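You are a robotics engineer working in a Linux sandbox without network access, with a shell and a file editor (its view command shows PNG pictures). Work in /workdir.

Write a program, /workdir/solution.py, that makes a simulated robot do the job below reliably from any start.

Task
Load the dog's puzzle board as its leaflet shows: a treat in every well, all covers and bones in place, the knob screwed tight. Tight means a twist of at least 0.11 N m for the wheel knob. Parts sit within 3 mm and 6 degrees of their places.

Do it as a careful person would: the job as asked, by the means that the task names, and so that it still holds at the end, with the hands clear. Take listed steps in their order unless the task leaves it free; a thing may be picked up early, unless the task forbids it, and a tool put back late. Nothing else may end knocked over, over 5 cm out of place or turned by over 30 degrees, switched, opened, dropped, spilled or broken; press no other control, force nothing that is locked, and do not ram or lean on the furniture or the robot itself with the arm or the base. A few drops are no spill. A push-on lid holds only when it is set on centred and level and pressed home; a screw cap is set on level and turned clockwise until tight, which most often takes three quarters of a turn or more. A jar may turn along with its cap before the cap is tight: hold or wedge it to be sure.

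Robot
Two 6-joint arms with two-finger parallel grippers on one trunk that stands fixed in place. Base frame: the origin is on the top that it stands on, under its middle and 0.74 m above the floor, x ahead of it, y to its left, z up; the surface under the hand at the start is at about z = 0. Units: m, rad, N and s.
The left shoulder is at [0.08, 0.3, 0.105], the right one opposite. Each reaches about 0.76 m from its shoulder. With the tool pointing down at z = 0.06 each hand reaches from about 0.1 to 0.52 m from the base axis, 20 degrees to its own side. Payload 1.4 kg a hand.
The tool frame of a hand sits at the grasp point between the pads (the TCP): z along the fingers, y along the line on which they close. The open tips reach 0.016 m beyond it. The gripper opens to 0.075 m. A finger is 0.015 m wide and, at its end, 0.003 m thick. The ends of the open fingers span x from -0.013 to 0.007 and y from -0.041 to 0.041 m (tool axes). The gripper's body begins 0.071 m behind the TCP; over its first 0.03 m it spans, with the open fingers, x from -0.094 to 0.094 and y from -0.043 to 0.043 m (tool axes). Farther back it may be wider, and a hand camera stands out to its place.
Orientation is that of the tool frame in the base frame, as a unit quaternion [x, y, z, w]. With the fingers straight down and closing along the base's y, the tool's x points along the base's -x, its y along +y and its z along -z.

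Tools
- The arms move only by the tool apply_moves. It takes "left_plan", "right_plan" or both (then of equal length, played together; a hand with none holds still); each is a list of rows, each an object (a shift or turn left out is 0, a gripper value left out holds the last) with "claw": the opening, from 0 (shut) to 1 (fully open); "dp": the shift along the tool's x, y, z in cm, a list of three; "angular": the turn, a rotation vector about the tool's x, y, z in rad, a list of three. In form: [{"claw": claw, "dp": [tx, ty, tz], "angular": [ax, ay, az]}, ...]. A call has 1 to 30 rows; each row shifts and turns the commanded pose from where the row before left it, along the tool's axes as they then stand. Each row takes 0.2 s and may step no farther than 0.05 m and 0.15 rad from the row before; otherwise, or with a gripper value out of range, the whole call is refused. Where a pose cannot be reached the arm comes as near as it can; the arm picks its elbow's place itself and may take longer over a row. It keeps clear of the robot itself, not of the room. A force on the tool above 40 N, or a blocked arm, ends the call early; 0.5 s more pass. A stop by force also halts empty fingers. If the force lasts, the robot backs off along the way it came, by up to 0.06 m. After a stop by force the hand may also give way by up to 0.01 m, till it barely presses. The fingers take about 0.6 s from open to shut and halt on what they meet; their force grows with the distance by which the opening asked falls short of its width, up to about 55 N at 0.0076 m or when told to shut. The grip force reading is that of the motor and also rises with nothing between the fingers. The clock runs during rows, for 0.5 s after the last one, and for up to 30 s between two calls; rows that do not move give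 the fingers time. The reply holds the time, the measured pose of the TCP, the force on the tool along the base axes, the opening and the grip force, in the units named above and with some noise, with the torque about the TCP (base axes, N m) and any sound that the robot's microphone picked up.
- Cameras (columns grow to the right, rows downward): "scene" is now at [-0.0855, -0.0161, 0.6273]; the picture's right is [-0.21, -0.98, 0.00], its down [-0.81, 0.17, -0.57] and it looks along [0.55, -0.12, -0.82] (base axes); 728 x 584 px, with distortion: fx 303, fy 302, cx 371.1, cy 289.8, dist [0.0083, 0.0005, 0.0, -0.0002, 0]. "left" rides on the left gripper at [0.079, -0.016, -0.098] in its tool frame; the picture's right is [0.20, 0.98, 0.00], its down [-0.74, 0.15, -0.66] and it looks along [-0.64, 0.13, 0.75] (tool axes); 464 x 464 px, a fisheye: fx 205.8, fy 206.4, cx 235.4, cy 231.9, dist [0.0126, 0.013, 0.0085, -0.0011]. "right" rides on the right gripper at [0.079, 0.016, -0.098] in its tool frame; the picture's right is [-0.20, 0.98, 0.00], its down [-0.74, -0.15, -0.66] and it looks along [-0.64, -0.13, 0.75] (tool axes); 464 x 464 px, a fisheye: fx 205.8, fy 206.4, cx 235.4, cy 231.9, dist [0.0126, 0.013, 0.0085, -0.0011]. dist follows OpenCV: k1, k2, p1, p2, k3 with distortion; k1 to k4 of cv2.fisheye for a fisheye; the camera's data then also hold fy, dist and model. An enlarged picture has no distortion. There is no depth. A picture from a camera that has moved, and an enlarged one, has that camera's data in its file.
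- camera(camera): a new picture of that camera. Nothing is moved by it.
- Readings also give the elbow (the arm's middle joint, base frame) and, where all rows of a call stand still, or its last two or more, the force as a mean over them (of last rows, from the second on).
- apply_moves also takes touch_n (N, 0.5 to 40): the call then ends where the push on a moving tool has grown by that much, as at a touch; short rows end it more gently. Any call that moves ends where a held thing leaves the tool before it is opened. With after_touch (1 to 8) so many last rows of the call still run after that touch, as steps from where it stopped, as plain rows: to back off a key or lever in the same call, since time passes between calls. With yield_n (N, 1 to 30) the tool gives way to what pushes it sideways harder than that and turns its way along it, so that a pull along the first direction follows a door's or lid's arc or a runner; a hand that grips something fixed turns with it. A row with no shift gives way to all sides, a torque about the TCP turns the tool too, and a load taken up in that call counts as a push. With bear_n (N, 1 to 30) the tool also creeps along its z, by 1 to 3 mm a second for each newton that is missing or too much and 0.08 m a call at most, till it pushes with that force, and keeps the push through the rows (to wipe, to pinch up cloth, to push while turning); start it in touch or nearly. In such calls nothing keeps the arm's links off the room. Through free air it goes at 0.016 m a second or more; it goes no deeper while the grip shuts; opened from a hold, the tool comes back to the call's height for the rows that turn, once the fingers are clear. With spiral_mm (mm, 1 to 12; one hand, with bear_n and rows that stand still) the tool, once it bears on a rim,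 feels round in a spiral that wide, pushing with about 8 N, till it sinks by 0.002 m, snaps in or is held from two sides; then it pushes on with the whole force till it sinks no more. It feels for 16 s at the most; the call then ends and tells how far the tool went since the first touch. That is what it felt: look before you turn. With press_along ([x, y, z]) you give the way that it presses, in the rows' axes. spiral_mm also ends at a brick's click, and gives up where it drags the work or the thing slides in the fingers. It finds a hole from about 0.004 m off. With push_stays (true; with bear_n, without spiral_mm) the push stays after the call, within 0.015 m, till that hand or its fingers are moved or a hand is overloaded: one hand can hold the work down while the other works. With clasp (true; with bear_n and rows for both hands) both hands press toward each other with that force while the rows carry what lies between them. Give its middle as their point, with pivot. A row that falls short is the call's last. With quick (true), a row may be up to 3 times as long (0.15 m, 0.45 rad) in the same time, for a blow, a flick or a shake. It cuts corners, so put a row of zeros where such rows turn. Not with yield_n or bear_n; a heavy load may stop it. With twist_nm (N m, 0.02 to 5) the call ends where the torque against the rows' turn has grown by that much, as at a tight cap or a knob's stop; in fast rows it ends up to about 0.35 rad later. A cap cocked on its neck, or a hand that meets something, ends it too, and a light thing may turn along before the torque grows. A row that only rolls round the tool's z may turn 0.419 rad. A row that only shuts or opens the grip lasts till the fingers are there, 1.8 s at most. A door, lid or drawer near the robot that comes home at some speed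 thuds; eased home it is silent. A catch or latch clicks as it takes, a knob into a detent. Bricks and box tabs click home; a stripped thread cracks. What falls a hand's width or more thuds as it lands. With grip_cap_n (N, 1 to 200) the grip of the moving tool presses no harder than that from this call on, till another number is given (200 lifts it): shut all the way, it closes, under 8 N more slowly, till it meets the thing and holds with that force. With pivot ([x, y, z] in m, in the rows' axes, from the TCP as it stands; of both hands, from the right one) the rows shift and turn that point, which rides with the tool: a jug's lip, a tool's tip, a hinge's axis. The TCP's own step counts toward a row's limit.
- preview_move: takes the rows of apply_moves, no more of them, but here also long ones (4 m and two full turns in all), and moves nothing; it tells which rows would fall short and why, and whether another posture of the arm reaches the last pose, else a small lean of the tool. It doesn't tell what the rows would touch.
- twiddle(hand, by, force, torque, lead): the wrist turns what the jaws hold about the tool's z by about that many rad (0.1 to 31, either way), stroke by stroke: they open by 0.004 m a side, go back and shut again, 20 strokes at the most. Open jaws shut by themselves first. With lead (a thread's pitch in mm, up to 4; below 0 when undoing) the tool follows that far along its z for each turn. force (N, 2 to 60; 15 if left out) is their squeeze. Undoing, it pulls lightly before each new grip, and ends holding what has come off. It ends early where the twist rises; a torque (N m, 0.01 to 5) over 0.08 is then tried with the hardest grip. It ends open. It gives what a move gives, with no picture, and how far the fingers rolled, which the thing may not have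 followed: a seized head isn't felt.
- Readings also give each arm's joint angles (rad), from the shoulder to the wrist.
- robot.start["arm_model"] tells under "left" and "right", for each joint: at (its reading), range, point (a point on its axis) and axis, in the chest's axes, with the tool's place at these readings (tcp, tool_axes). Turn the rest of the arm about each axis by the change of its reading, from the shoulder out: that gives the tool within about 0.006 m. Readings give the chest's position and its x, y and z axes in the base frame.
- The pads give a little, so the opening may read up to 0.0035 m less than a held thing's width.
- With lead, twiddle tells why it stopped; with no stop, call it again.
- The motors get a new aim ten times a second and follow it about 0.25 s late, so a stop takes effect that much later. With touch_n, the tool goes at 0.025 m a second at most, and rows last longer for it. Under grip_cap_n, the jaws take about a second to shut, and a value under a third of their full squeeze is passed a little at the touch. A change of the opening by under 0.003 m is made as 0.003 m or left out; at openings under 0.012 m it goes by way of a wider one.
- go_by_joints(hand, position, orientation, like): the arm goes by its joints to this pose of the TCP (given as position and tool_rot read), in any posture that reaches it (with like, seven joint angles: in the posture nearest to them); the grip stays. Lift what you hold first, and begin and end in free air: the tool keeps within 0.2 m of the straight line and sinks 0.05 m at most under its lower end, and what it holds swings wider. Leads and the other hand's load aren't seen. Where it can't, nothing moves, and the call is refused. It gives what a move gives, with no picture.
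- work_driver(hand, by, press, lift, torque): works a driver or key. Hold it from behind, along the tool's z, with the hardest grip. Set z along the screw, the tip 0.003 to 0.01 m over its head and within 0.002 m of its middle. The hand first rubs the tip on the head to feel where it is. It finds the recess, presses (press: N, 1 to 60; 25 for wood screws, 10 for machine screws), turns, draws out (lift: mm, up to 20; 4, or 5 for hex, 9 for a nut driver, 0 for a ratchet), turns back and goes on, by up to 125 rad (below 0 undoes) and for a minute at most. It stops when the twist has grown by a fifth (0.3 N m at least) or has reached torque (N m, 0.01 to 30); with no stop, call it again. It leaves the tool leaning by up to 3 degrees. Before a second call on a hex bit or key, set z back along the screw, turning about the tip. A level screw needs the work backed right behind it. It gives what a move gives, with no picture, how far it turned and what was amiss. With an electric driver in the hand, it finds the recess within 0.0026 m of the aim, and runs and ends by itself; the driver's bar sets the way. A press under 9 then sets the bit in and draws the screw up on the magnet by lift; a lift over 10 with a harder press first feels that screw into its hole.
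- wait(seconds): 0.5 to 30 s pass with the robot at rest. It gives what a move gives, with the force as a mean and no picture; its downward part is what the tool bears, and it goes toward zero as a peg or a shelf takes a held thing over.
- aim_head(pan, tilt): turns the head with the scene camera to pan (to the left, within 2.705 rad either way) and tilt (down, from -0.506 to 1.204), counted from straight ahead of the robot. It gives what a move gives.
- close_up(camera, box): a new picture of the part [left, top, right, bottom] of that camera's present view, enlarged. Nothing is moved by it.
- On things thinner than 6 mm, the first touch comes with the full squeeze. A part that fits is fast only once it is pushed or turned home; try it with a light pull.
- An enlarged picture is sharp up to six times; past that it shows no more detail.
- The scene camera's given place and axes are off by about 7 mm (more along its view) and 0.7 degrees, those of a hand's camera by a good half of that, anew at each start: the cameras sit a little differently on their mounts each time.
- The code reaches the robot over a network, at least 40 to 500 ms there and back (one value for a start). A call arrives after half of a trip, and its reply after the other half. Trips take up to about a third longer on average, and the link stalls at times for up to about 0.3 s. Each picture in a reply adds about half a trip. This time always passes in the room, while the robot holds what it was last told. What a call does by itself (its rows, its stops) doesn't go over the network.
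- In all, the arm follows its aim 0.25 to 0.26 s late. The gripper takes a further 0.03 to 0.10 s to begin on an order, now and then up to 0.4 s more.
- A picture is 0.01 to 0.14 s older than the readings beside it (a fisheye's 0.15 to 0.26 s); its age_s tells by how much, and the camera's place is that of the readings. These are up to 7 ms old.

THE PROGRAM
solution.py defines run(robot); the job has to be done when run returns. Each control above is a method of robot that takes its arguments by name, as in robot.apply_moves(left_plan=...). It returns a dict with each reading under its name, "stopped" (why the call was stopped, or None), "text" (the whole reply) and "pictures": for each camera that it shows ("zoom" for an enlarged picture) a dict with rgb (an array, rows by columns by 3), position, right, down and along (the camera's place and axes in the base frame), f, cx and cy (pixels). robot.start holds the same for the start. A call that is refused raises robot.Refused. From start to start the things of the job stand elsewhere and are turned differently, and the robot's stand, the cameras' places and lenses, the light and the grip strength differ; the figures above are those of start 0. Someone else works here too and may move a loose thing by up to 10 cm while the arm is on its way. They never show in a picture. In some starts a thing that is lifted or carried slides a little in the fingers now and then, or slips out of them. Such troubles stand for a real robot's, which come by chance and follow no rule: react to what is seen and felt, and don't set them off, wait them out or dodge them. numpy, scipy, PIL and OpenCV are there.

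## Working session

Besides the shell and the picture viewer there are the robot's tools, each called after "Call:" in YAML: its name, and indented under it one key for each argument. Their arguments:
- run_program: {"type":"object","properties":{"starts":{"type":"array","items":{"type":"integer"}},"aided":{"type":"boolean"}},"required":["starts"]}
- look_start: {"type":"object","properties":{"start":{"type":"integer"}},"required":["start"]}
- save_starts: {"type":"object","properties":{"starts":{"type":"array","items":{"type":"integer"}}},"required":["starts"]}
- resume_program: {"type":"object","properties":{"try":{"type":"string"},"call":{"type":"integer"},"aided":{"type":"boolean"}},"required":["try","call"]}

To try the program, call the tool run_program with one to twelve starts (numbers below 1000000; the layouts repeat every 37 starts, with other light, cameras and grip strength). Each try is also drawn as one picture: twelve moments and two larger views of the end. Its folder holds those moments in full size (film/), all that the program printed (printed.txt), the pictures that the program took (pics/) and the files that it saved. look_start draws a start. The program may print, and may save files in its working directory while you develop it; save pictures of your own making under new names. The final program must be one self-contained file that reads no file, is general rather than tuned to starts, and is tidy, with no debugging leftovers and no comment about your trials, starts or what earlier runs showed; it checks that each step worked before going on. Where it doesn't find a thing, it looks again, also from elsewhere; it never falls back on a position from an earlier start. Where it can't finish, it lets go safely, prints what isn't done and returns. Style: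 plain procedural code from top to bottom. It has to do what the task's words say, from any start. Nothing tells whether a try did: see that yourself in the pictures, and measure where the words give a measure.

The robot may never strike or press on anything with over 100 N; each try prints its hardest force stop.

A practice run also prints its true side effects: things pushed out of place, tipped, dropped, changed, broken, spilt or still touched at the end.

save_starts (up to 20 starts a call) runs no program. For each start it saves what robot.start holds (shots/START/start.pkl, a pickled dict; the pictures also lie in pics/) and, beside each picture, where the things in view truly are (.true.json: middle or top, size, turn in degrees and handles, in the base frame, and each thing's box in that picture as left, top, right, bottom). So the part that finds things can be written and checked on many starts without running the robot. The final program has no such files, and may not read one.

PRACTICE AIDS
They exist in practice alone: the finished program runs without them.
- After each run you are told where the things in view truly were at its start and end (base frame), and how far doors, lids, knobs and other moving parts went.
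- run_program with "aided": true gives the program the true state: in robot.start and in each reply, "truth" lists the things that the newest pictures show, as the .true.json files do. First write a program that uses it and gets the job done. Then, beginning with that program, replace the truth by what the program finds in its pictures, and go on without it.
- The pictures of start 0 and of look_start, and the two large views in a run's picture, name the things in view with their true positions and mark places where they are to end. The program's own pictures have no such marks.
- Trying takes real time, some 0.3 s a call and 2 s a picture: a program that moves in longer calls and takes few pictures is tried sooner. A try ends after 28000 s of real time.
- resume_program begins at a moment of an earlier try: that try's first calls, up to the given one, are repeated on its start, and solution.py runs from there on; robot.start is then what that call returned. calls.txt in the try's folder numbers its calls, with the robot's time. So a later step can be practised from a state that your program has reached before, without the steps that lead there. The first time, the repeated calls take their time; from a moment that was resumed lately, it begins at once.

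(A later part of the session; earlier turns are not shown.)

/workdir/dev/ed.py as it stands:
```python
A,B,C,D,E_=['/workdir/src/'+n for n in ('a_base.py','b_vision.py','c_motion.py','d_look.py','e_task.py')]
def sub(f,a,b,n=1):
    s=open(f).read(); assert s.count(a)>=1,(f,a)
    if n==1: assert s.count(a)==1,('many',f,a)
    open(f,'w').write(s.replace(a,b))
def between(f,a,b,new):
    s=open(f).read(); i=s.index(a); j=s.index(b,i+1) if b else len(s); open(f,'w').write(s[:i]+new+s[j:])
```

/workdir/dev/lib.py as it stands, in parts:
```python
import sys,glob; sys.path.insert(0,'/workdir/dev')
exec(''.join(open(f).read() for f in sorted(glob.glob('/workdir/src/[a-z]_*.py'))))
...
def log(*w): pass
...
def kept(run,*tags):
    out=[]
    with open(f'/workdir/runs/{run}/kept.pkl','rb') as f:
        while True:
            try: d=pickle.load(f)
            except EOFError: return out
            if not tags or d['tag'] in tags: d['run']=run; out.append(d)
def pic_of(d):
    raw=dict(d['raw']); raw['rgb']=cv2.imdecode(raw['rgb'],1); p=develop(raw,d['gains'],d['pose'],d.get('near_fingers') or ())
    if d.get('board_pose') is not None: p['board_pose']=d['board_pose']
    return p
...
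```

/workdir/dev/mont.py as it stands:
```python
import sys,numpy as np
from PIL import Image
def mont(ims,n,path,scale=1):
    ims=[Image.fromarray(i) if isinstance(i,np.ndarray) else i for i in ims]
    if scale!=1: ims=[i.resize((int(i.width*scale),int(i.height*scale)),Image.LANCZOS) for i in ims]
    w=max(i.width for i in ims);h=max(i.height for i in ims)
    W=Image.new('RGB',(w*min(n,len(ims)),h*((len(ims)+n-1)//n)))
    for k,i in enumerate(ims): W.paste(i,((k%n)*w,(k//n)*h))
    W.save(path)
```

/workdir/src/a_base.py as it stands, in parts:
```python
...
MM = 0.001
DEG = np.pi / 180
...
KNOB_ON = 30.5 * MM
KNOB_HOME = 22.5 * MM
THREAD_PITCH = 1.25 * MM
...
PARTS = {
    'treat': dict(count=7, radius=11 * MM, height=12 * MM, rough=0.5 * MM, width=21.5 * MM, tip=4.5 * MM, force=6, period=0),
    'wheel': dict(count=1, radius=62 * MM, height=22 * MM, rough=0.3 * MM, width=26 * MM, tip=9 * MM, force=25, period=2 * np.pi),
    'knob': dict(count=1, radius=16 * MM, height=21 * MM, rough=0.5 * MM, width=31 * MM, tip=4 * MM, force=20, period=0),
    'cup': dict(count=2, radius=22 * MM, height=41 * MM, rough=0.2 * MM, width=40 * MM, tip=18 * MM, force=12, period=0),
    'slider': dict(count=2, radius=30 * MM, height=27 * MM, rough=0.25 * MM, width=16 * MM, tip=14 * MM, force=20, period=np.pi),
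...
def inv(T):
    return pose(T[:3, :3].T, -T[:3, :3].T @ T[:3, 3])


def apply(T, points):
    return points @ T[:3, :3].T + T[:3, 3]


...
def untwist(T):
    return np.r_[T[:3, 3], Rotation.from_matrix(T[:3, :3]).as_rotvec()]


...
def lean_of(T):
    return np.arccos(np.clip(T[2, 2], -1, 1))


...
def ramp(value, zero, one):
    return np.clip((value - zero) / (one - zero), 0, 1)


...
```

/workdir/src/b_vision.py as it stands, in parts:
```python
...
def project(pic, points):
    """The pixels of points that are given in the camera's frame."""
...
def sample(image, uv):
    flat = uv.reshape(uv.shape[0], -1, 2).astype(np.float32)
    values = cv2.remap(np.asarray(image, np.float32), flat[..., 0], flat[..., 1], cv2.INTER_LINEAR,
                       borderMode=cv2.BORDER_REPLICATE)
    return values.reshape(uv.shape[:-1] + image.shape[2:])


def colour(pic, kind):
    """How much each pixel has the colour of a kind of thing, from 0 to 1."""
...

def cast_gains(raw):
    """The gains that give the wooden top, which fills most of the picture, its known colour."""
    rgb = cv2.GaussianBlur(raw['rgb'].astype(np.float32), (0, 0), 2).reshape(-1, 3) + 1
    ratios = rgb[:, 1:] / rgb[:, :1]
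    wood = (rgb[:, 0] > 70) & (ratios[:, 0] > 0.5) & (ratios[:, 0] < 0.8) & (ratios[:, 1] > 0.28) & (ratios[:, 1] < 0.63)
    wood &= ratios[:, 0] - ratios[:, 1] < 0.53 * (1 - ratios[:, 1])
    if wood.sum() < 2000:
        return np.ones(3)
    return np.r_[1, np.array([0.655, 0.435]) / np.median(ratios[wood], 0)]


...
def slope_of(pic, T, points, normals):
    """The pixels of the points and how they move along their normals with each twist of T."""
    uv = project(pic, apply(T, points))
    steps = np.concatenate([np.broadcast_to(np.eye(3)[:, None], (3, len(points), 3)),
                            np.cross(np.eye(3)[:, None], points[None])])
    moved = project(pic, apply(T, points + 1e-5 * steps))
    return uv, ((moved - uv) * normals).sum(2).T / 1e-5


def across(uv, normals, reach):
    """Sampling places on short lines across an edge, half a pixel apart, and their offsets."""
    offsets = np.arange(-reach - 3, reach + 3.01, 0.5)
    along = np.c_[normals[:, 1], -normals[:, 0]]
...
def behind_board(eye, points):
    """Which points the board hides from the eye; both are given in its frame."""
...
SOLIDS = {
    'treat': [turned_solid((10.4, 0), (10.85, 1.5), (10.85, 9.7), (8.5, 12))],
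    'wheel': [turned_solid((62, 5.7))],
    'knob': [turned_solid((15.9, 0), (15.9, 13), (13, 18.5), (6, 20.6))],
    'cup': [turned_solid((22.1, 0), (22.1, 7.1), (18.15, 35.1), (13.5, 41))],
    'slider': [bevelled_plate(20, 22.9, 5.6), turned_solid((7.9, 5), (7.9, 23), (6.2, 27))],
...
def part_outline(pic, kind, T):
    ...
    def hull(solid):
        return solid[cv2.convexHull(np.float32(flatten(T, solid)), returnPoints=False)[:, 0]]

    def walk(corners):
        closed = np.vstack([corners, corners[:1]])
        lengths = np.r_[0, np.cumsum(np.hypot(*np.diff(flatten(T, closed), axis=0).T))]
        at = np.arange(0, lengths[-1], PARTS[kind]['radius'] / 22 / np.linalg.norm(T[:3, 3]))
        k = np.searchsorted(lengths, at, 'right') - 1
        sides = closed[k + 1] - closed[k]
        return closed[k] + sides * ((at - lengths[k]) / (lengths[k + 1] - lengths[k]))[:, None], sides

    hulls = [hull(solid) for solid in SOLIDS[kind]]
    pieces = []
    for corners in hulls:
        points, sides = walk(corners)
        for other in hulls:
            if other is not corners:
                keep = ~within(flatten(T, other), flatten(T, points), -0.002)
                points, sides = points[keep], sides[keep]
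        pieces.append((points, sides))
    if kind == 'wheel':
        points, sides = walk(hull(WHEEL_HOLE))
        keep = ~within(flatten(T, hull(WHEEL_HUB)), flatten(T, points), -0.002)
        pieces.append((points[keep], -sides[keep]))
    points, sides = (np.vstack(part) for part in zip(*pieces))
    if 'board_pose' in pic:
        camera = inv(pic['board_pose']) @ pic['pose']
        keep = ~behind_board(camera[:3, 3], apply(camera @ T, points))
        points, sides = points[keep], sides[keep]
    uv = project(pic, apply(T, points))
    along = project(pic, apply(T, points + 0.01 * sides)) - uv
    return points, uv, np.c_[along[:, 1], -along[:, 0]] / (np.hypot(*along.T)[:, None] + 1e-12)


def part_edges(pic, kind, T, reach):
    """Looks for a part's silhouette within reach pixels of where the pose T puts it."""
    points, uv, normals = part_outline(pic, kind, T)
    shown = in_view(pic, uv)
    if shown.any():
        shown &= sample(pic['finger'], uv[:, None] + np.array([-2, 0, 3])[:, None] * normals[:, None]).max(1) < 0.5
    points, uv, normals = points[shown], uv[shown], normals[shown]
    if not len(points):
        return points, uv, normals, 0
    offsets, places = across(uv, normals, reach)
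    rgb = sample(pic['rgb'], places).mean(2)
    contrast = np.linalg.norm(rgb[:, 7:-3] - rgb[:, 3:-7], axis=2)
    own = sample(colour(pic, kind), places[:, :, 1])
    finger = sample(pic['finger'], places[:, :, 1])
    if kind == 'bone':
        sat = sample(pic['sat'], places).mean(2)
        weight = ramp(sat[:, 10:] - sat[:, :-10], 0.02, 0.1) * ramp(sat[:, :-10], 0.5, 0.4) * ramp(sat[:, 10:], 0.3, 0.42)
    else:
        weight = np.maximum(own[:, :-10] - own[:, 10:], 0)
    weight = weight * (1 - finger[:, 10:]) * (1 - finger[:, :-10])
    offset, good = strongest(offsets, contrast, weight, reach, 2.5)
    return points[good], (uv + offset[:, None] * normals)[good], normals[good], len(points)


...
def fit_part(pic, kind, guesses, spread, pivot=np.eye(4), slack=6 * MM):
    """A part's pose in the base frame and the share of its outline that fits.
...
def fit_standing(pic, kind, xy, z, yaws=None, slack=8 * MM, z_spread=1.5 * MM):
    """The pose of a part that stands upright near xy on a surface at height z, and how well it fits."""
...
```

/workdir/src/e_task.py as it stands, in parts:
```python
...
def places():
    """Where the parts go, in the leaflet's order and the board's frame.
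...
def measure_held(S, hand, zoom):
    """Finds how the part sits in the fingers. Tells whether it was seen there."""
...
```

View /workdir/pics/show.png

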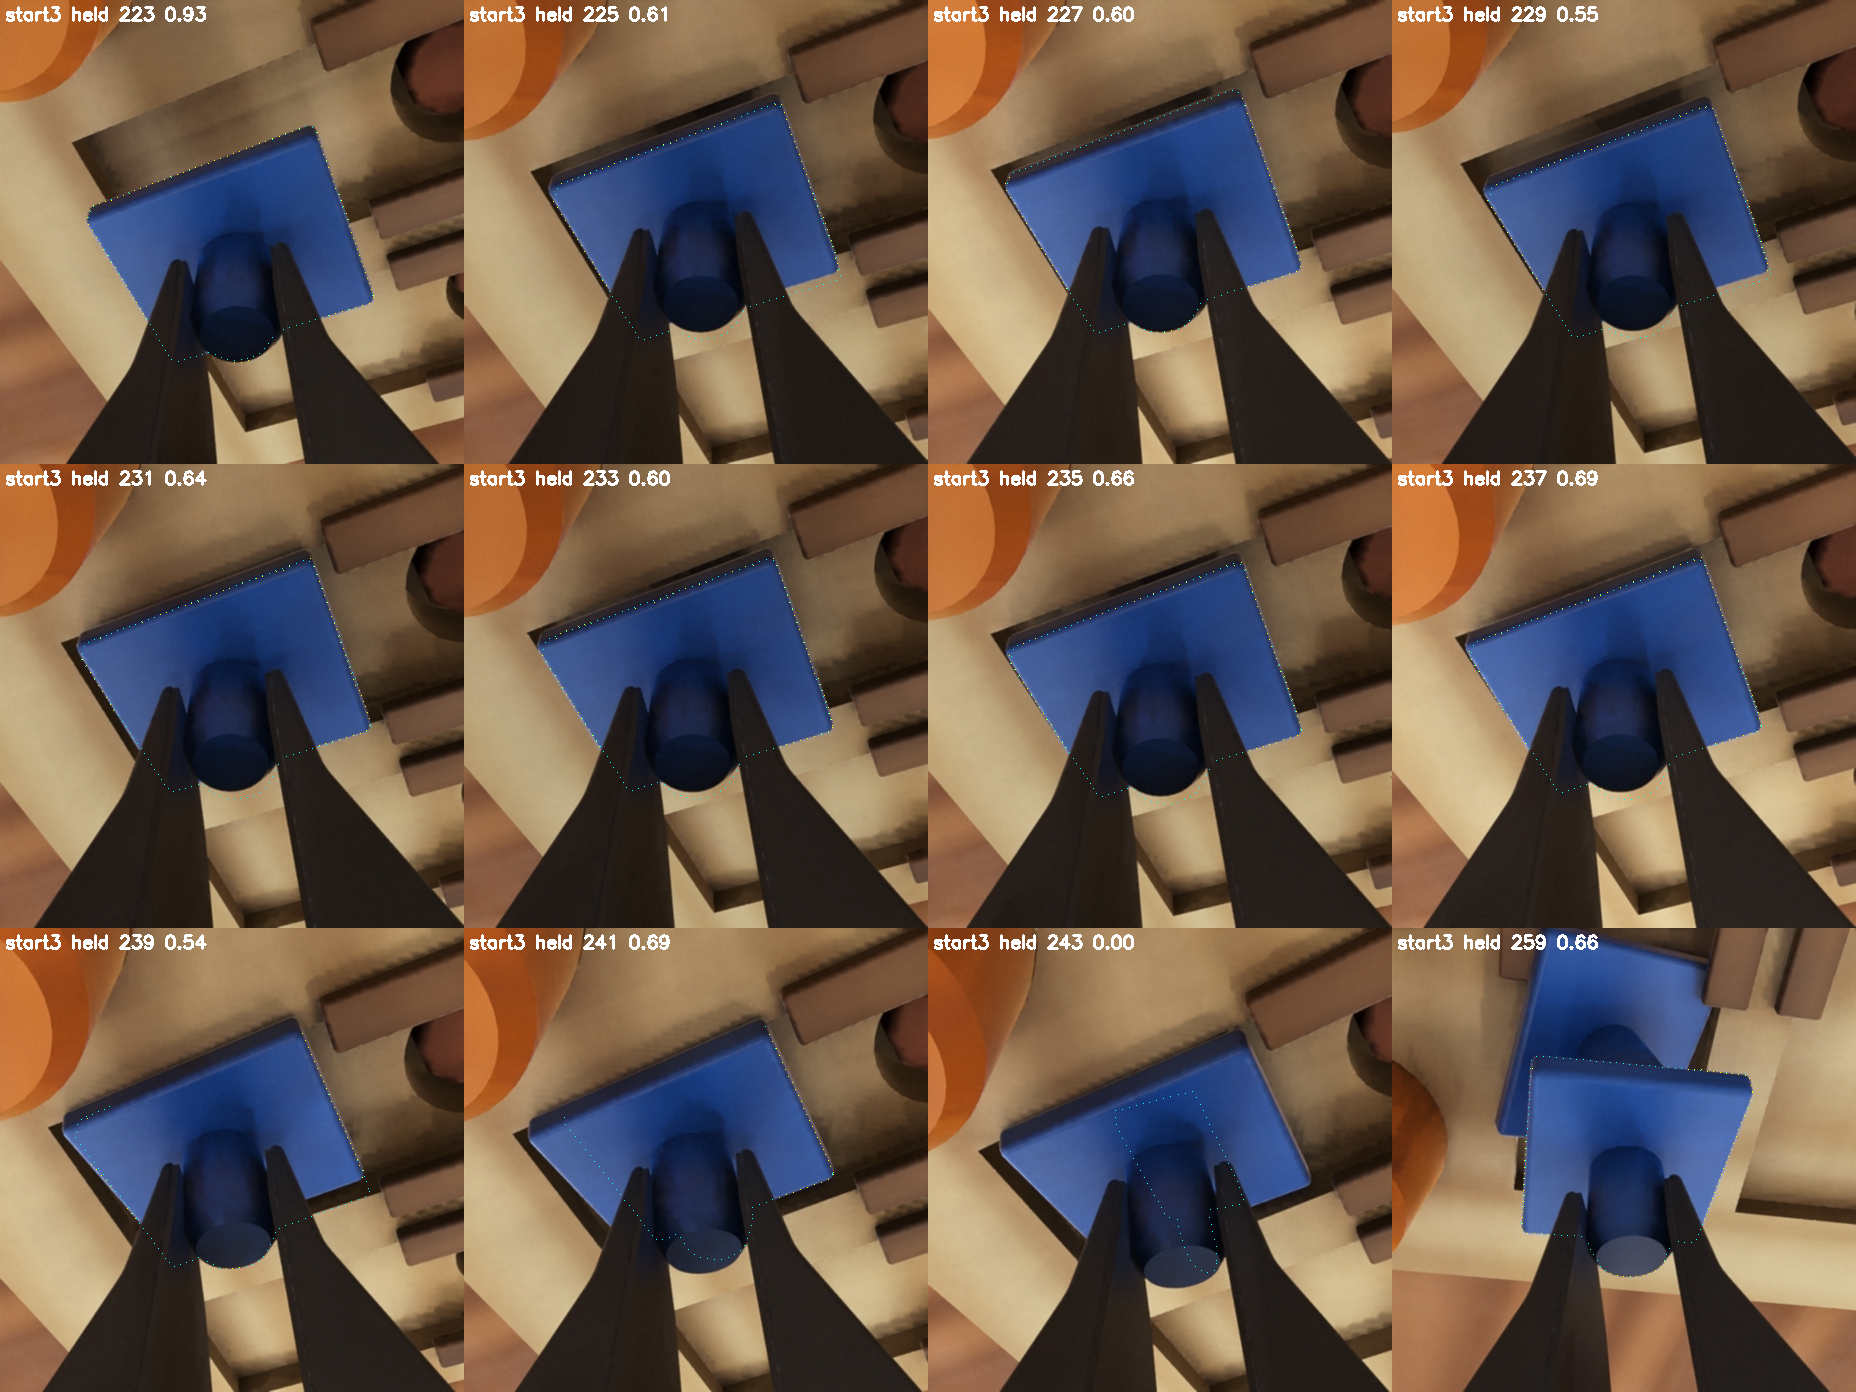

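```bash
cd /workdir && python - <<'EOF'
import sys; sys.path.insert(0,'dev')
from lib import *
ims=[]
for s in (0,1,2,4,5,6,11):
  for run in (f'017_start{s}',f'012_start{s}'):
    if not os.path.exists(f'runs/{run}/kept.pkl'): continue
    ds=[d for d in kept(run,'held','check','near') if d.get('kind')=='slider']
    print(run,len(ds))
    if not ds: continue
    for k in np.linspace(1,len(ds)-1,3).astype(int):
        d=ds[k]; p=pic_of(d); im=np.clip(p['rgb'],0,255).astype(np.uint8).copy(); cv2.putText(im,f"{run} {d['tag']} {d['n']} {d['fit']:.2f}",(5,20),0,.6,(255,255,255),2); ims.append(cv2.resize(im,(320,320)))
cols=6; out=np.zeros((320*((len(ims)+cols-1)//cols),320*cols,3),np.uint8)
for k,im in enumerate(ims): out[320*(k//cols):320*(k//cols+1),320*(k%cols):320*(k%cols+1)]=im
cv2.imwrite('pics/show.png',out[...,::-1])
EOF
for s in 0 1 2 3 4 5 6 11; do echo "== $s"; awk '/^(wheel|knob|cup|slider|bone)/{name=$1" "$2} /pressed/{p=1; next} /to push/{p=0} /^     miss/{if(p)print name, $0; p=0}' runs/017_start$s/log.txt | head -30; done
```

```text
017_start0 0
012_start0 0
017_start1 22
012_start1 0
017_start2 0
012_start2 0
017_start4 11
017_start5 21
017_start6 17
017_start11 61
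012_start11 0
== 0
wheel time      miss [ 0.27  0.52  0.78  0.02  0.24 -0.01]
knob time      miss [ 0.32 -0.11  0.12 -0.08  0.04 -0.17]
== 1
wheel time      miss [-0.54  0.67  4.86  0.28 -0.18  0.27]
wheel time      miss [-0.73  0.48  1.25  0.17  0.61  0.01]
knob time      miss [ 0.45  0.59 -0.05 -0.18 -0.15 -0.1 ]
cup 1      miss [-1.19 -0.34  0.94  0.23  0.59 -0.06]
cup 2      miss [ 0.47 -0.7   2.52 -0.16 -0.05 -0.29]
cup 2      miss [ 0.1  -1.01  0.81 -0.55 -0.02  0.1 ]
slider 1      miss [ 1.3  -0.68  4.11 -0.48 -9.63 -0.02]
slider 1      miss [ 2.03 -0.85  3.72 -0.9  -7.91  0.37]
slider 1      miss [ 1.08 -0.63  3.78 -0.27 -7.41  0.71]
slider 1      miss [-4.28 -2.83 25.36 -0.18  0.46 -0.15]
slider 1      miss [-0.59  1.73  4.04  0.09 -0.48  0.01]
slider 1      miss [ 0.8   0.23  0.68 -0.89  0.19  0.03]
slider 2      miss [ 2.75  5.66 -0.62  0.41 -0.13  0.1 ]
bone 1      miss [-1.45  0.69  1.01  0.41  0.16  0.27]
bone 2      miss [ 1.08 -1.4   1.1  -0.46 -0.01 -0.07]
== 2
wheel time      miss [ 1.89 -0.49  0.42  0.43  0.19  0.01]
knob time      miss [ 0.06  0.25  0.31 -0.35 -0.54  0.24]
== 3
wheel time      miss [-0.17  0.91  1.07 -0.21  0.12 -0.11]
knob time      miss [ 0.82 -0.18 -0.22  0.2  -0.28 -0.06]
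cup 1      miss [-0.1   0.19 -0.2  -0.04  0.07 -0.25]
cup 2      miss [ 0.71 -0.24  3.23 -0.96 -0.13 -0.21]
cup 2      miss [ 0.37 -0.19  0.72 -1.07 -0.24 -0.1 ]
slider 1      miss [-0.32 -0.73  3.88 -0.15  1.71  3.29]
slider 1      miss [ 3.   -3.41  3.6  -1.48 -4.16  1.34]
slider 1      miss [ 2.18 -2.66  3.27 -0.68 -1.3  -1.4 ]
slider 1      miss [ 2.52  3.25 22.7  13.84  3.38 -0.14]
slider 1      miss [-1.62  6.13  4.06  1.76  5.76  9.37]
slider 1      miss [-1.64  6.13  4.1   1.01  6.27  9.69]
slider 1      miss [-1.61  6.04  4.06  0.82  5.86  9.96]
slider 1      miss [ 0.52  1.49  8.54 -0.33 -0.46  0.51]
slider 1      miss [ 0.47 -0.93  2.7  -0.04  0.04  0.32]
== 4
wheel time      miss [ 0.42 -0.22  0.38 -0.06 -0.16  0.2 ]
knob time      miss [0.04 0.3  0.08 0.06 0.24 0.06]
cup 1      miss [ 1.44 -0.36  6.39 -0.17 -0.51  0.14]
cup 1      miss [-0.18  0.36  0.26 -0.33 -0.62  0.43]
cup 2      miss [-0.59 -0.13  0.61  0.2  -0.39  0.17]
slider 1      miss [ 0.14 -0.12  0.56 -0.32  0.23  0.56]
slider 2      miss [ 1.34  2.1  -0.83  1.5  -0.86  0.14]
bone 1      miss [-0.98 -0.52  0.79 -0.3   0.19 -0.22]
bone 2      miss [ 0.74  0.62  0.59  0.09  0.2  -0.31]
== 5
wheel time      miss [ 0.71 -0.01 17.26  2.58 -0.43  0.08]
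wheel time      miss [ 0.84  0.11 17.23  2.71 -0.31  1.  ]
wheel time      miss [ 0.8   0.23 17.24  3.02 -0.47  1.31]
knob time      miss [ 0.46 -0.32 -0.01 -0.17  0.2   0.15]
cup 1      miss [-0.34  0.21  0.22 -0.27 -0.32  0.13]
cup 2      miss [-0.2   0.22  0.68  0.42 -0.03 -0.1 ]
slider 1      miss [  0.88  -0.38   4.3   -0.49 -10.28  -0.12]
slider 1      miss [ 1.95  0.31  4.1  -0.66 -8.67 -0.09]
slider 1      miss [ 1.3   0.17  3.88 -0.51 -8.63  0.24]
slider 1      miss [-4.04  0.71  5.43  1.01  6.99  1.74]
slider 1      miss [-4.24  0.43  4.51  0.42 10.17  1.49]
slider 1      miss [-4.86  0.93  4.5   0.27 10.37  3.75]
== 6
wheel time      miss [-0.12  0.16 14.96  1.06  1.27  0.46]
wheel time      miss [ 0.09  0.29  1.37 -0.09  0.05 -0.01]
knob time      miss [ 0.26  0.35  0.31  0.16 -0.28  0.  ]
cup 1      miss [-0.56 -0.83  0.56 -0.05  0.52 -0.04]
cup 2      miss [ 0.07  1.06  2.51 -0.6  -0.24 -0.25]
cup 2      miss [ 0.97  1.9   1.41  0.96 -0.54 -0.43]
slider 1      miss [ 0.75  0.3   0.46  0.07 -0.53 -0.15]
slider 2      miss [-0.58  0.32  2.48  0.88 -0.62  0.23]
slider 2      miss [-0.42  2.47  3.95  2.35 -0.44  0.39]
slider 2      miss [-0.11  1.25  1.83 -0.43 -0.58 -0.3 ]
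bone 1      miss [-0.49 -0.29  0.78 -0.   -0.04  0.01]
bone 2      miss [-0.54 -0.23  1.99 -0.41  0.07  0.23]
== 11
wheel time      miss [-0.66  0.38  0.49 -0.05 -0.05 -0.19]
knob time      miss [ 0.7  -0.07  0.05  0.17 -0.15  0.13]
cup 1      miss [ 0.71  0.06  0.62 -0.24 -0.66  0.24]
cup 2      miss [ 0.68 -0.18  0.54 -0.19 -0.34 -0.05]
slider 1      miss [ 1.8  -1.05  4.16 -0.12 -9.09  0.18]
slider 1      miss [ 1.93 -1.35  3.8  -0.48 -8.55  0.47]
slider 1      miss [ 1.57 -1.51  3.95 -0.33 -9.13  0.76]
slider 1      miss [ 1.5   2.36 22.28  0.23 -0.24 -0.02]
slider 1      miss [-0.67 11.82 32.33  5.12  0.9  -0.34]
slider 1      miss [-0.83 11.   31.85  5.51  0.72  0.65]
slider 1      miss [-3.75  5.38 26.88  3.53  1.37  1.07]
slider 1      miss [-3.38  7.32 26.9   3.85  1.27  0.85]
slider 1      miss [-3.14  9.47 26.91  4.38  1.37 -0.25]
slider 1      miss [-8.23 11.16 26.78  4.58  2.23  0.62]
slider 1      miss [-7.78 12.5  26.68  4.95  2.26  0.58]
slider 1      miss [-7.54 13.89 26.61  4.94  2.29  0.97]
slider 1      miss [-1.44  1.58  6.64  0.49  0.59  0.14]
slider 1      miss [-1.45  3.32  6.33  1.41  0.85  0.15]
slider 1      miss [-1.46  3.39  6.52  1.06  0.45  0.28]
slider 1      miss [16.2  -1.87 22.94 -1.56 -1.29  0.75]
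```

View /workdir/pics/show.png

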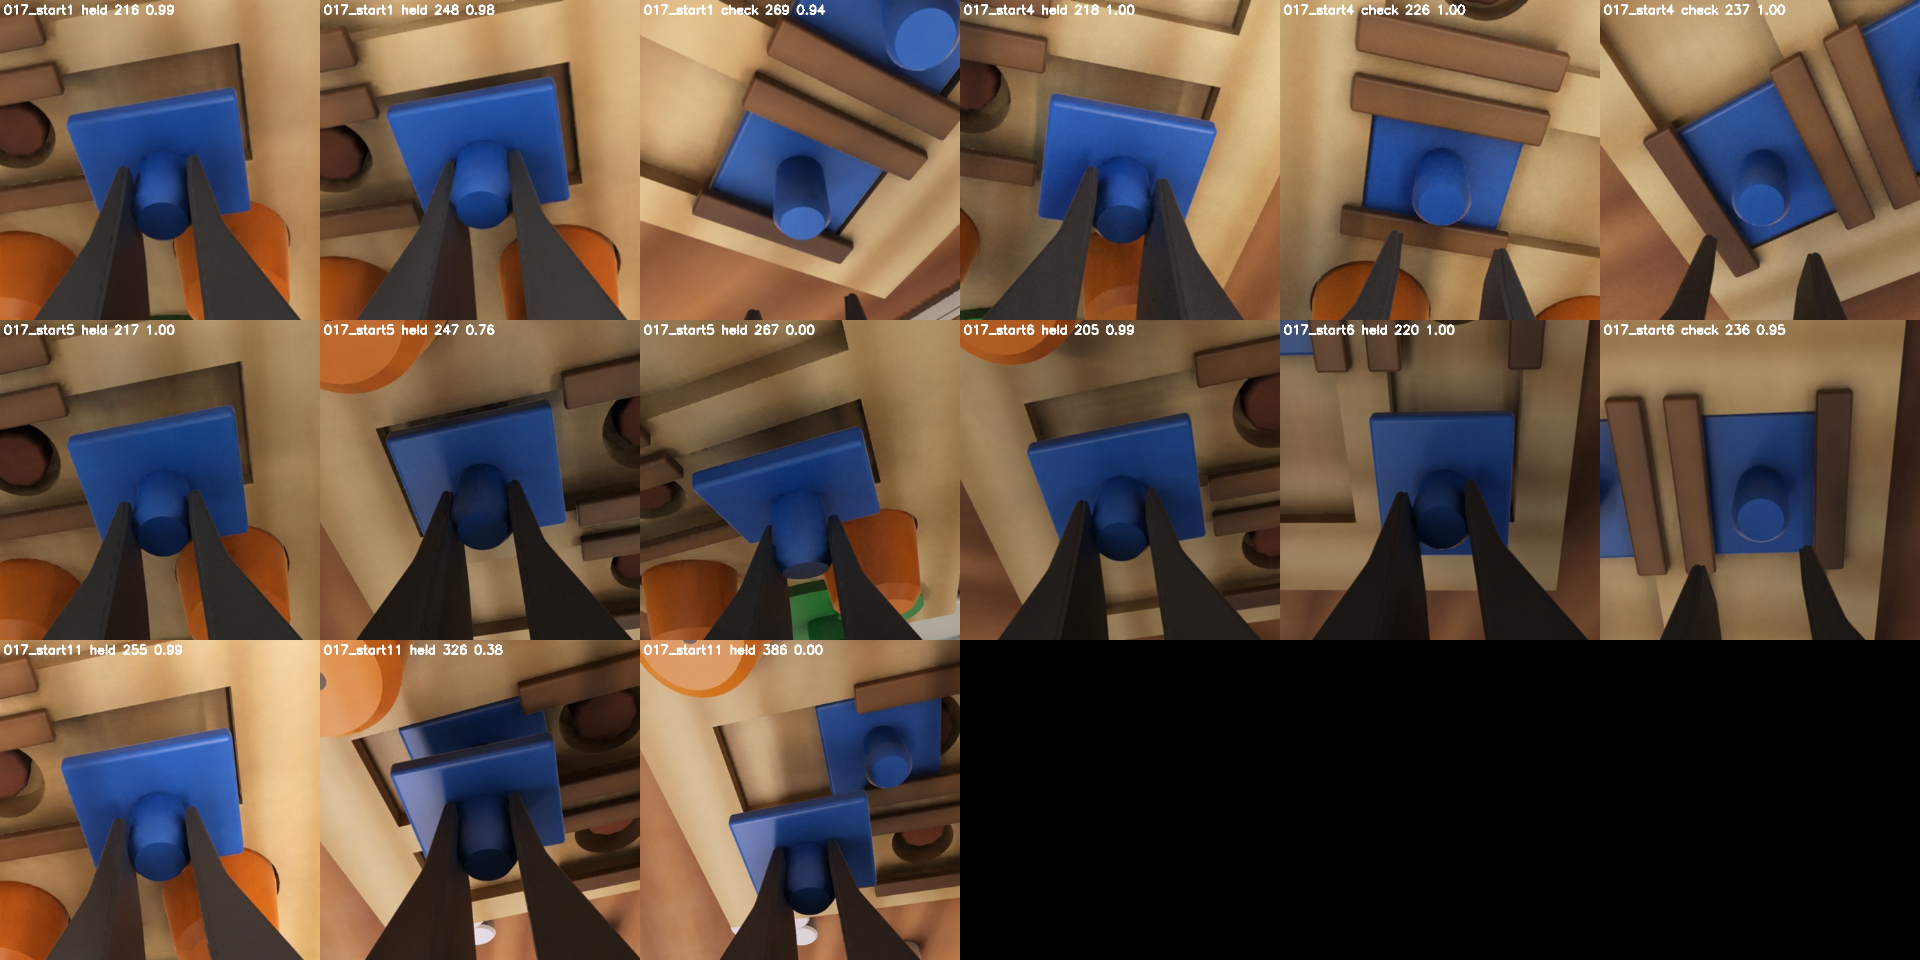

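```bash
cd /workdir && python - <<'EOF'
import sys; sys.path.insert(0,'dev')
from lib import *
ims=[]
for run,n,u,v0,v1 in (('017_start3',225,200,100,160),('017_start3',237,120,125,185),('017_start3',241,200,105,165),('017_start5',247,200,115,175),('017_start11',326,250,150,210)):
    d=[d for d in kept(run,'held') if d['n']==n][0]; p=pic_of(d)
    print(run,n)
    print(' '.join(f"{p['soft'][v,u,0]:.0f}/{p['soft'][v,u,2]/p['soft'][v,u,0]:.2f}" for v in range(v0,v1,2)))
    r=np.log(p['soft'][...,2]/p['soft'][...,0])
    ims.append(np.vstack([np.clip(p['rgb']*1.5,0,255).astype(np.uint8),cv2.applyColorMap(np.uint8(255*ramp(r,-1,0.6)),cv2.COLORMAP_JET)[...,::-1]]))
cv2.imwrite('pics/show.png',np.hstack(ims[:4])[...,::-1])
EOF
```

```text
017_start3 225
110/0.53 110/0.53 108/0.54 106/0.53 104/0.52 104/0.53 100/0.52 94/0.52 92/0.53 85/0.55 64/0.57 32/0.51 29/0.55 28/0.55 27/0.56 29/0.56 44/0.66 52/0.83 42/0.96 41/1.02 40/1.15 34/1.63 34/2.28 37/2.68 41/2.75 44/2.66 38/3.10 29/3.91 28/4.10 28/4.07
017_start3 237
128/0.55 129/0.55 129/0.56 127/0.56 119/0.56 111/0.55 106/0.56 99/0.57 90/0.56 84/0.59 72/0.61 61/0.61 62/0.62 75/0.71 65/0.80 57/0.89 56/0.92 51/1.03 41/1.40 40/2.01 44/2.44 51/2.56 64/2.33 71/2.27 71/2.30 70/2.31 70/2.32 70/2.31 70/2.30 70/2.32
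017_start3 241
131/0.54 129/0.55 127/0.55 124/0.55 123/0.55 123/0.55 118/0.54 118/0.55 117/0.56 106/0.56 89/0.56 76/0.58 65/0.61 61/0.75 47/1.00 35/1.36 34/1.46 34/1.49 34/1.50 34/1.55 33/1.68 33/1.95 36/2.29 41/2.45 47/2.48 48/2.61 36/3.41 27/4.47 24/4.85 24/4.90
017_start5 247
92/0.51 92/0.51 91/0.52 87/0.52 84/0.53 81/0.53 76/0.53 71/0.55 54/0.59 34/0.65 29/0.70 25/0.71 28/0.71 38/0.81 31/0.99 30/1.09 29/1.22 25/1.75 27/2.27 28/2.70 32/2.73 46/2.29 46/2.47 36/3.07 31/3.58 30/3.65 29/3.76 28/3.89 27/3.89 28/3.77
017_start11 326
43/1.22 37/1.31 37/1.43 37/1.45 36/1.53 34/1.78 37/2.17 40/2.52 47/2.47 65/2.01 65/2.02 43/2.77 30/3.72 26/4.17 25/4.30 24/4.49 23/4.47 23/4.54 22/4.52 22/4.50 23/4.38 22/4.49 20/4.76 19/4.75 19/4.69 19/4.70 17/4.98 17/4.78 17/4.65 16/4.82
```

View /workdir/pics/show.png

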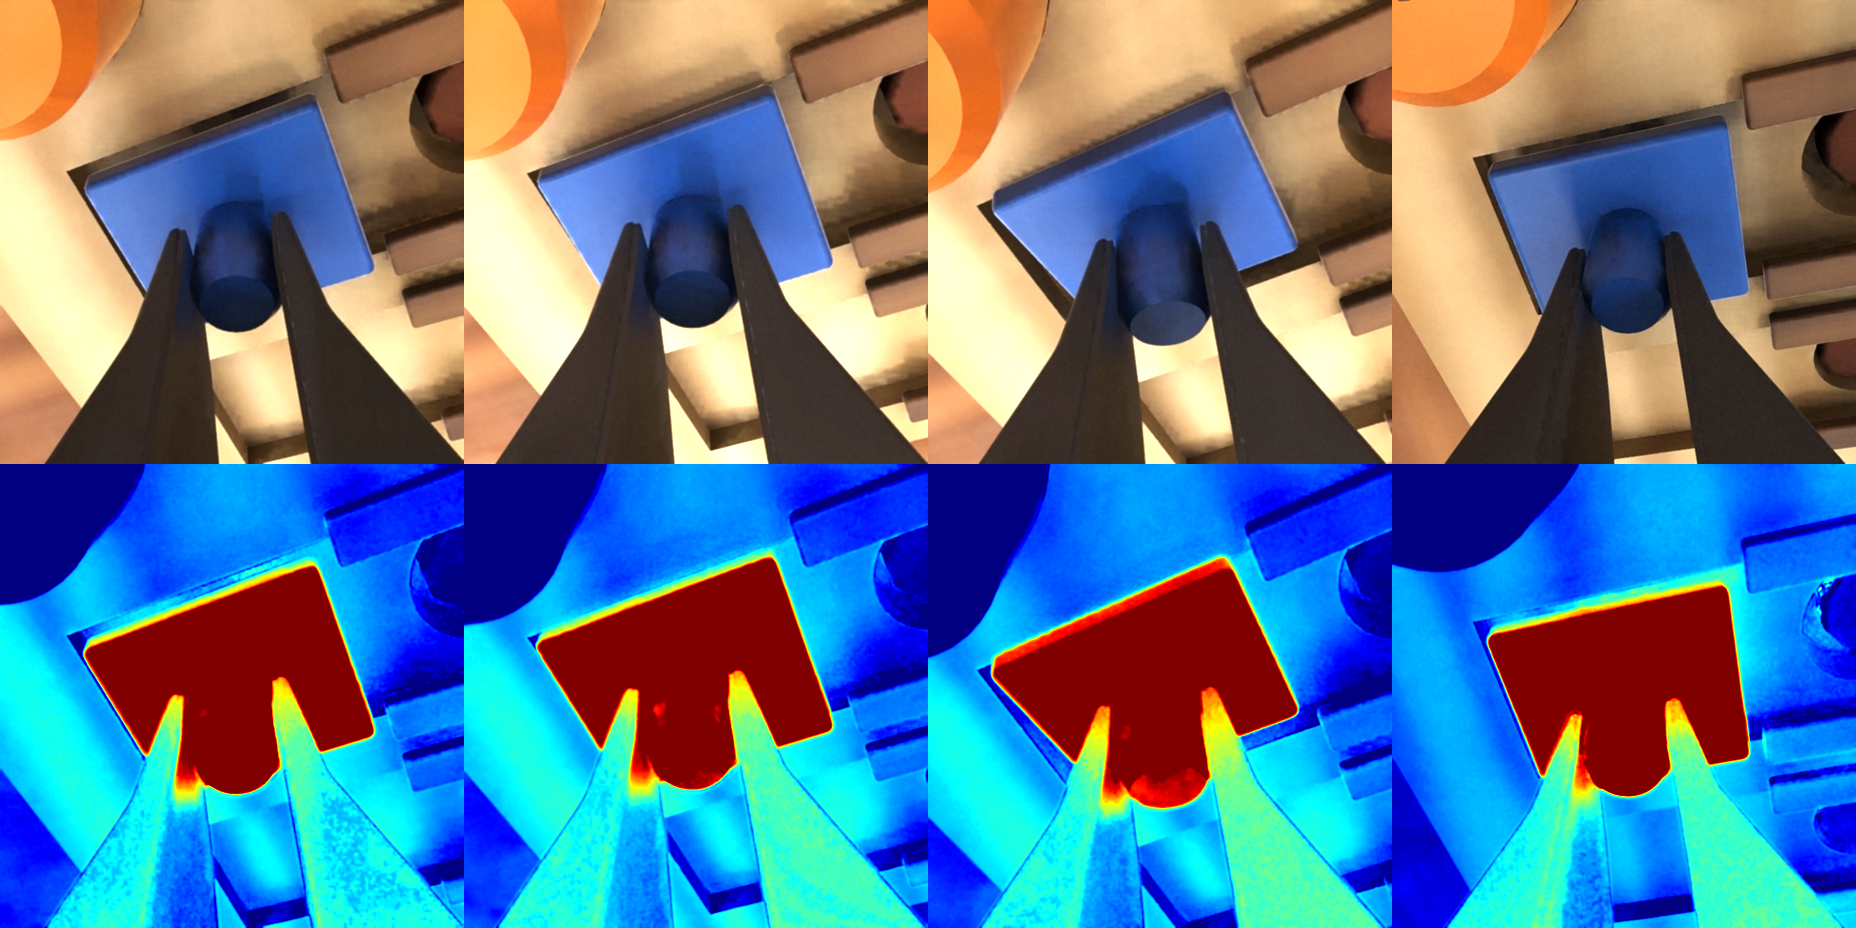

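```bash
cd /workdir && cp -r src /tmp/src_017 && python - <<'EOF'
import sys; sys.path.insert(0,'dev')
from ed import *
sub(B,'''def cast_gains(raw):''','''def outline_colour(pic, kind):
    """An image that falls at a part's outline, also where its side mirrors what lies next to it."""
    if kind == 'knob':
        return colour(pic, kind) - colour(pic, 'wheel')
    if kind == 'slider':
        shaded = ramp(pic['soft'][..., 2] / pic['soft'][..., 0], 0.7, 0.95) * ramp(pic['value'], 110, 80)
        return np.maximum(colour(pic, kind), shaded)
    return colour(pic, kind)


def cast_gains(raw):''')
sub(B,'''    own = sample(colour(pic, kind), places[:, :, 1])
    finger =''','''    own = sample(outline_colour(pic, kind), places[:, :, 1])
    finger =''')
sub(B,'''    hulls = [hull(solid) for solid in SOLIDS[kind]]
''','''    if apply(T, np.vstack(SOLIDS[kind]))[:, 2].min() < 0.02:
        return np.zeros((0, 3)), np.zeros((0, 2)), np.zeros((0, 2))
    hulls = [hull(solid) for solid in SOLIDS[kind]]
''')
sub(B,'''    if 'board_pose' in pic:
        camera = inv(pic['board_pose']) @ pic['pose']
        keep = ~behind_board(camera[:3, 3], apply(camera @ T, points))
        points, sides = points[keep], sides[keep]
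    uv = project(pic, apply(T, points))
    along = project(pic, apply(T, points + 0.01 * sides)) - uv
    return points, uv, np.c_[along[:, 1], -along[:, 0]] / (np.hypot(*along.T)[:, None] + 1e-12)
''','''    uv = project(pic, apply(T, points))
    along = project(pic, apply(T, points + 0.01 * sides)) - uv
    normals = np.c_[along[:, 1], -along[:, 0]] / (np.hypot(*along.T)[:, None] + 1e-12)
    if 'board_pose' in pic:
        camera = inv(pic['board_pose']) @ pic['pose']
        keep = ~behind_board(camera[:3, 3], apply(camera @ T, points))
        keep |= sample(colour(pic, kind), (uv + normals)[:, None])[:, 0] > 0.7
        points, uv, normals = points[keep], uv[keep], normals[keep]
    return points, uv, normals
''')
EOF
cat > dev/refit.py <<'EOF'
# refit.py runs tags kind : fit again with the present code
import sys; sys.path.insert(0,'/workdir/dev')
from lib import *
runs,tags,kind=sys.argv[1].split(','),sys.argv[2].split(','),sys.argv[3]
for run in runs:
    rows=[]
    for d in kept(run,*tags):
        if d.get('kind')!=kind: continue
        p=pic_of(d)
        if d['tag']=='check':
            spread = np.array([5 * MM, 5 * MM, 0.5 * MM, 0.7 * DEG, 0.7 * DEG, 10 * DEG if PARTS[kind]['period'] else 0.01 * DEG])
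            T,fit=fit_part(p,kind,[d['prior']],spread,slack=4*MM)
        elif d['tag']=='held':
            S=dict(held=dict(kind=kind,grip=inv(d['prior'])@d['tool'],pose=d['prior']))
            tool_now=lambda S,h: d['tool']
            got={}
            def keep(S,tag,pic,**m): got.update(m)
            measure_held(S,d['hand'],p); T,fit=got['T'],got['fit']
        else:
            T,fit=fit_standing(p,kind,d['T'][:2,3],d['T'][2,3])
        ch=untwist(inv(d['T'])@T)/np.repeat([MM,DEG],3)
        rows.append((d['fit'],fit))
        if abs(fit-d['fit'])>0.08 or abs(ch).max()>1 or len(sys.argv)>4: print(run,d['tag'],d['n'],f"{d['fit']:.2f} -> {fit:.2f}",ch.round(1), (untwist(inv(p['board_pose'])@T)/np.repeat([MM,DEG],3)).round(1)[[0,2]], round(lean_of(inv(p['board_pose'])@T)/DEG,1))
    if rows: print(run,len(rows),np.mean(rows,0),np.min(rows,0))
EOF
R=017_start0,017_start1,017_start2,017_start3,017_start4,017_start5,017_start6,017_start11
python dev/refit.py $R check knob v; python dev/refit.py 017_start1,017_start3,017_start4,017_start6 held,check slider; python dev/refit.py $R check treat;  python dev/refit.py $R check,held cup; python dev/refit.py $R check,held bone
```

```text
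017_start0 check 174 0.48 -> 0.96 [ 0.2 -0.   0.6  0.3  0.5  0. ] [-91.9  23.6] 0.4
017_start0 1 [0.48 0.96] [0.48 0.96]
017_start1 check 183 0.76 -> 0.97 [ 0.1  0.3  0.3  0.2 -0.  -0. ] [-92.1  23. ] 0.5
017_start1 1 [0.76 0.97] [0.76 0.97]
017_start2 check 168 0.43 -> 0.98 [ 0.1 -0.9  1.7 -0.2 -0.2 -0. ] [-92.1  24.3] 0.5
017_start2 1 [0.43 0.98] [0.43 0.98]
017_start3 check 178 0.70 -> 0.97 [ 0.2 -0.1  0.4 -0.2  0.3  0. ] [-92.   23.6] 0.4
017_start3 1 [0.7  0.97] [0.7  0.97]
017_start4 check 183 0.53 -> 0.97 [ 0.3 -0.   0.6 -0.6  0.1 -0. ] [-92.1  23.4] 0.4
017_start4 1 [0.53 0.97] [0.53 0.97]
017_start5 check 178 0.74 -> 0.99 [ 0.2  0.   0.3 -0.3 -0.2  0. ] [-92.1  23.4] 0.4
017_start5 1 [0.74 0.99] [0.74 0.99]
017_start6 check 172 0.66 -> 0.96 [ 0.2 -0.2  0.6  0.3  0.2  0. ] [-92.   23.8] 0.4
017_start6 1 [0.66 0.96] [0.66 0.96]
017_start11 check 226 0.64 -> 0.99 [ 0.1  0.4  0.5 -0.1  0.1 -0. ] [-92.1  23.3] 0.0
017_start11 1 [0.64 0.99] [0.64 0.99]
017_start0 7 [0.93 0.91] [0.8  0.77]
017_start1 7 [0.85 0.86] [0.74 0.78]
017_start2 7 [0.91 0.9 ] [0.88 0.85]
017_start3 7 [0.93 0.92] [0.78 0.77]
017_start4 7 [0.9 0.9] [0.84 0.83]
017_start5 7 [0.9  0.89] [0.81 0.79]
017_start6 7 [0.91 0.89] [0.81 0.77]
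017_start11 7 [0.95 0.95] [0.92 0.91]Traceback (most recent call last):
  File "/workdir/dev/refit.py", line 18, in <module>
    measure_held(S,d['hand'],p); T,fit=got['T'],got['fit']
    ~~~~~~~~~~~~^^^^^^^^^^^^^^^
  File "<string>", line 1529, in measure_held
  File "<string>", line 891, in tool_now
KeyError: 'errors'
Traceback (most recent call last):
  File "/workdir/dev/refit.py", line 18, in <module>
    measure_held(S,d['hand'],p); T,fit=got['T'],got['fit']
    ~~~~~~~~~~~~^^^^^^^^^^^^^^^
  File "<string>", line 1529, in measure_held
  File "<string>", line 891, in tool_now
KeyError: 'errors'
Traceback (most recent call last):
  File "/workdir/dev/refit.py", line 18, in <module>
    measure_held(S,d['hand'],p); T,fit=got['T'],got['fit']
    ~~~~~~~~~~~~^^^^^^^^^^^^^^^
  File "<string>", line 1529, in measure_held
  File "<string>", line 891, in tool_now
KeyError: 'errors'
```

```bash
cd /workdir && sed -i 's/^from lib import \*/from lib import *\nimport lib/; s/            tool_now=lambda S,h: d\[.tool.\]/            lib.tool_now=lambda S,h: d["tool"]/; s/            def keep(S,tag,pic,\*\*m): got.update(m)/            lib.keep=lambda S,tag,pic,**m: got.update(m)/' dev/refit.py && sed -i 's/^KNOB_HOME = 22.5/KNOB_HOME = 23/' src/a_base.py
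R=017_start0,017_start1,017_start2,017_start3,017_start4,017_start5,017_start6,017_start11
python dev/refit.py 017_start1,017_start3,017_start4,017_start6 held,check slider;  python dev/refit.py $R check,held cup; python dev/refit.py $R check,held bone
```

```text
017_start1 held 228 1.00 -> 0.98 [-0.4  0.   0.3  0.1 -1.3 -0.1] [67.3 -3. ] 8.7
017_start1 held 261 0.79 -> 0.98 [-0.2 -0.1  0.1  0.2 -0.7 -0.4] [126.4   1.8] 0.6
017_start1 held 263 0.78 -> 0.98 [-0.1 -0.   0.   0.2 -0.6 -0.4] [127.    2.3] 0.6
017_start1 held 265 0.78 -> 0.96 [-0.  -0.  -0.   0.2 -0.6 -0.3] [125.5   3.6] 0.7
017_start1 held 267 0.92 -> 0.98 [-3.1 -2.1  2.5  0.2 -0.4 -0.5] [125.6  -5.1] 0.8
017_start1 19 [0.94 0.98] [0.78 0.91]
017_start3 held 225 0.61 -> 0.99 [ 2.2 -0.1  0.2 -0.2 -0.4 -0. ] [67.4  3.3] 0.2
017_start3 held 227 0.60 -> 0.94 [ 0.3 -0.   0.2 -0.2 -0.  -0. ] [66.3  4.9] 0.6
017_start3 held 229 0.55 -> 0.99 [ 2.1 -0.1  0.2 -0.   0.3  0.1] [69.4  4.6] 0.5
017_start3 held 231 0.64 -> 0.96 [ 1.8 -0.   0.9 -0.2  3.2 -0.5] [65.1  2.3] 0.5
017_start3 held 233 0.60 -> 0.90 [ 1.4 -0.1  0.6 -0.1  3.2  0.4] [66.6  3.6] 2.8
017_start3 held 235 0.66 -> 0.98 [ 1.8 -0.1  0.9 -0.4  3.7 -0. ] [67.2  3.1] 3.7
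017_start3 held 237 0.69 -> 0.98 [ 1.9 -0.1  0.9 -0.4  3.5 -0.1] [65.5  3.4] 3.3
017_start3 held 239 0.54 -> 0.93 [ 4.7 -0.3  2.  -1.3 -8.6 -0.5] [63.5 -1.3] 7.1
017_start3 held 261 0.44 -> 0.39 [-0.3 -3.8 -1.5 -2.7 -0.6  0.3] [69.8  5.4] 13.5
017_start3 held 263 0.35 -> 0.35 [ 1.3 -3.6 -1.6 -1.8 -1.  -2. ] [67.8 -0.6] 19.8
017_start3 held 265 0.28 -> 0.32 [ 0.9 -3.9 -1.2 -0.4 -1.1 -3.3] [66.5  2.4] 18.4
017_start3 held 269 0.33 -> 0.42 [-1.2 -1.4  1.6  0.7  1.8  1.1] [61. -1.] 4.4
017_start3 held 271 0.49 -> 0.32 [-0.5  2.9  0.8  1.3  2.2  1.9] [66.9 -4.4] 6.1
017_start3 held 273 0.37 -> 0.31 [-0.6  4.   1.   0.3  1.7  1.7] [66.5 -4.3] 6.0
017_start3 held 275 0.40 -> 0.31 [-0.4  0.3  0.1  1.   1.   0.6] [66.6 -4.6] 6.2
017_start3 held 277 0.33 -> 0.31 [ 0.2 -2.4 -0.8 -0.1 -0.5 -0.5] [67.3 -5. ] 6.7
017_start3 held 279 0.44 -> 0.29 [-1.7  5.5  1.4 -0.4  1.6  1.9] [65.8 -4.2] 6.8
017_start3 held 291 0.79 -> 0.89 [ 0.  -0.2 -0.2  0.1 -0.1  0. ] [67.1  3.7] 0.0
017_start1 11 [0.72 0.72] [0.59 0.58]
017_start3 11 [0.66 0.65] [0.43 0.42]
017_start4 12 [0.75 0.75] [0.47 0.47]
017_start5 14 [0.82 0.82] [0.72 0.71]
017_start6 check 200 0.82 -> 0.71 [ 0.8 -0.5 -0.2 -0.6 -1.6  0. ] [ 8.3 -7. ] 0.2
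017_start6 11 [0.7  0.69] [0.41 0.38]
017_start11 9 [0.78 0.78] [0.68 0.67]
017_start1 9 [0.8 0.8] [0.67 0.66]
017_start4 8 [0.7 0.7] [0.48 0.49]
017_start6 9 [0.93 0.91] [0.76 0.71]Traceback (most recent call last):
  File "/workdir/dev/refit.py", line 19, in <module>
    measure_held(S,d['hand'],p); T,fit=got['T'],got['fit']
    ~~~~~~~~~~~~^^^^^^^^^^^^^^^
  File "<string>", line 1539, in measure_held
  File "<string>", line 757, in fit_part
  File "<string>", line 447, in align
  File "<string>", line 754, in edges
  File "<string>", line 697, in part_edges
  File "<string>", line 690, in part_outline
  File "<string>", line 356, in sample
cv2.error: OpenCV(4.12.0) /io/opencv/modules/imgproc/src/imgwarp.cpp:1713: error: (-215:Assertion failed) dst.cols < SHRT_MAX && dst.rows < SHRT_MAX && src.cols < SHRT_MAX && src.rows < SHRT_MAX in function 'remap'
```

```bash
cd /workdir && python - <<'EOF'
import sys; sys.path.insert(0,'dev')
from lib import *
import lib
for d in kept('017_start3','held'):
    if d['n']>291:
        p=pic_of(d); print(d['n'],d['fit'],(inv(p['pose'])@d['prior'])[:3,3]/MM,(inv(p['pose'])@d['T'])[:3,3]/MM, np.linalg.det(d['prior'][:3,:3]),np.linalg.det(d['T'][:3,:3]),np.linalg.det(d['tool'][:3,:3]))
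EOF
```

```text
293 0.8043478260869565 [ -1.67 -25.97 136.52] [ -1.65 -26.05 136.68] 1.0001815058603858 1.0056420277198999 1.0
295 0.7684210526315789 [ -1.67 -26.21 136.66] [ -1.77 -27.3  141.78] 1.0056420277199005 1.204017216453397 1.0000000000000004
297 0.0 [ -2.49 -33.05 141.21] [ -2.75 -56.59 136.28] 1.204017216453397 3.6679962173983265 0.9999999999999997
299 0.0 [ -2.49 -33.05 141.21] [ -3.02 -56.15 136.7 ] 1.2040172164533975 3.6679962173983336 1.0
```

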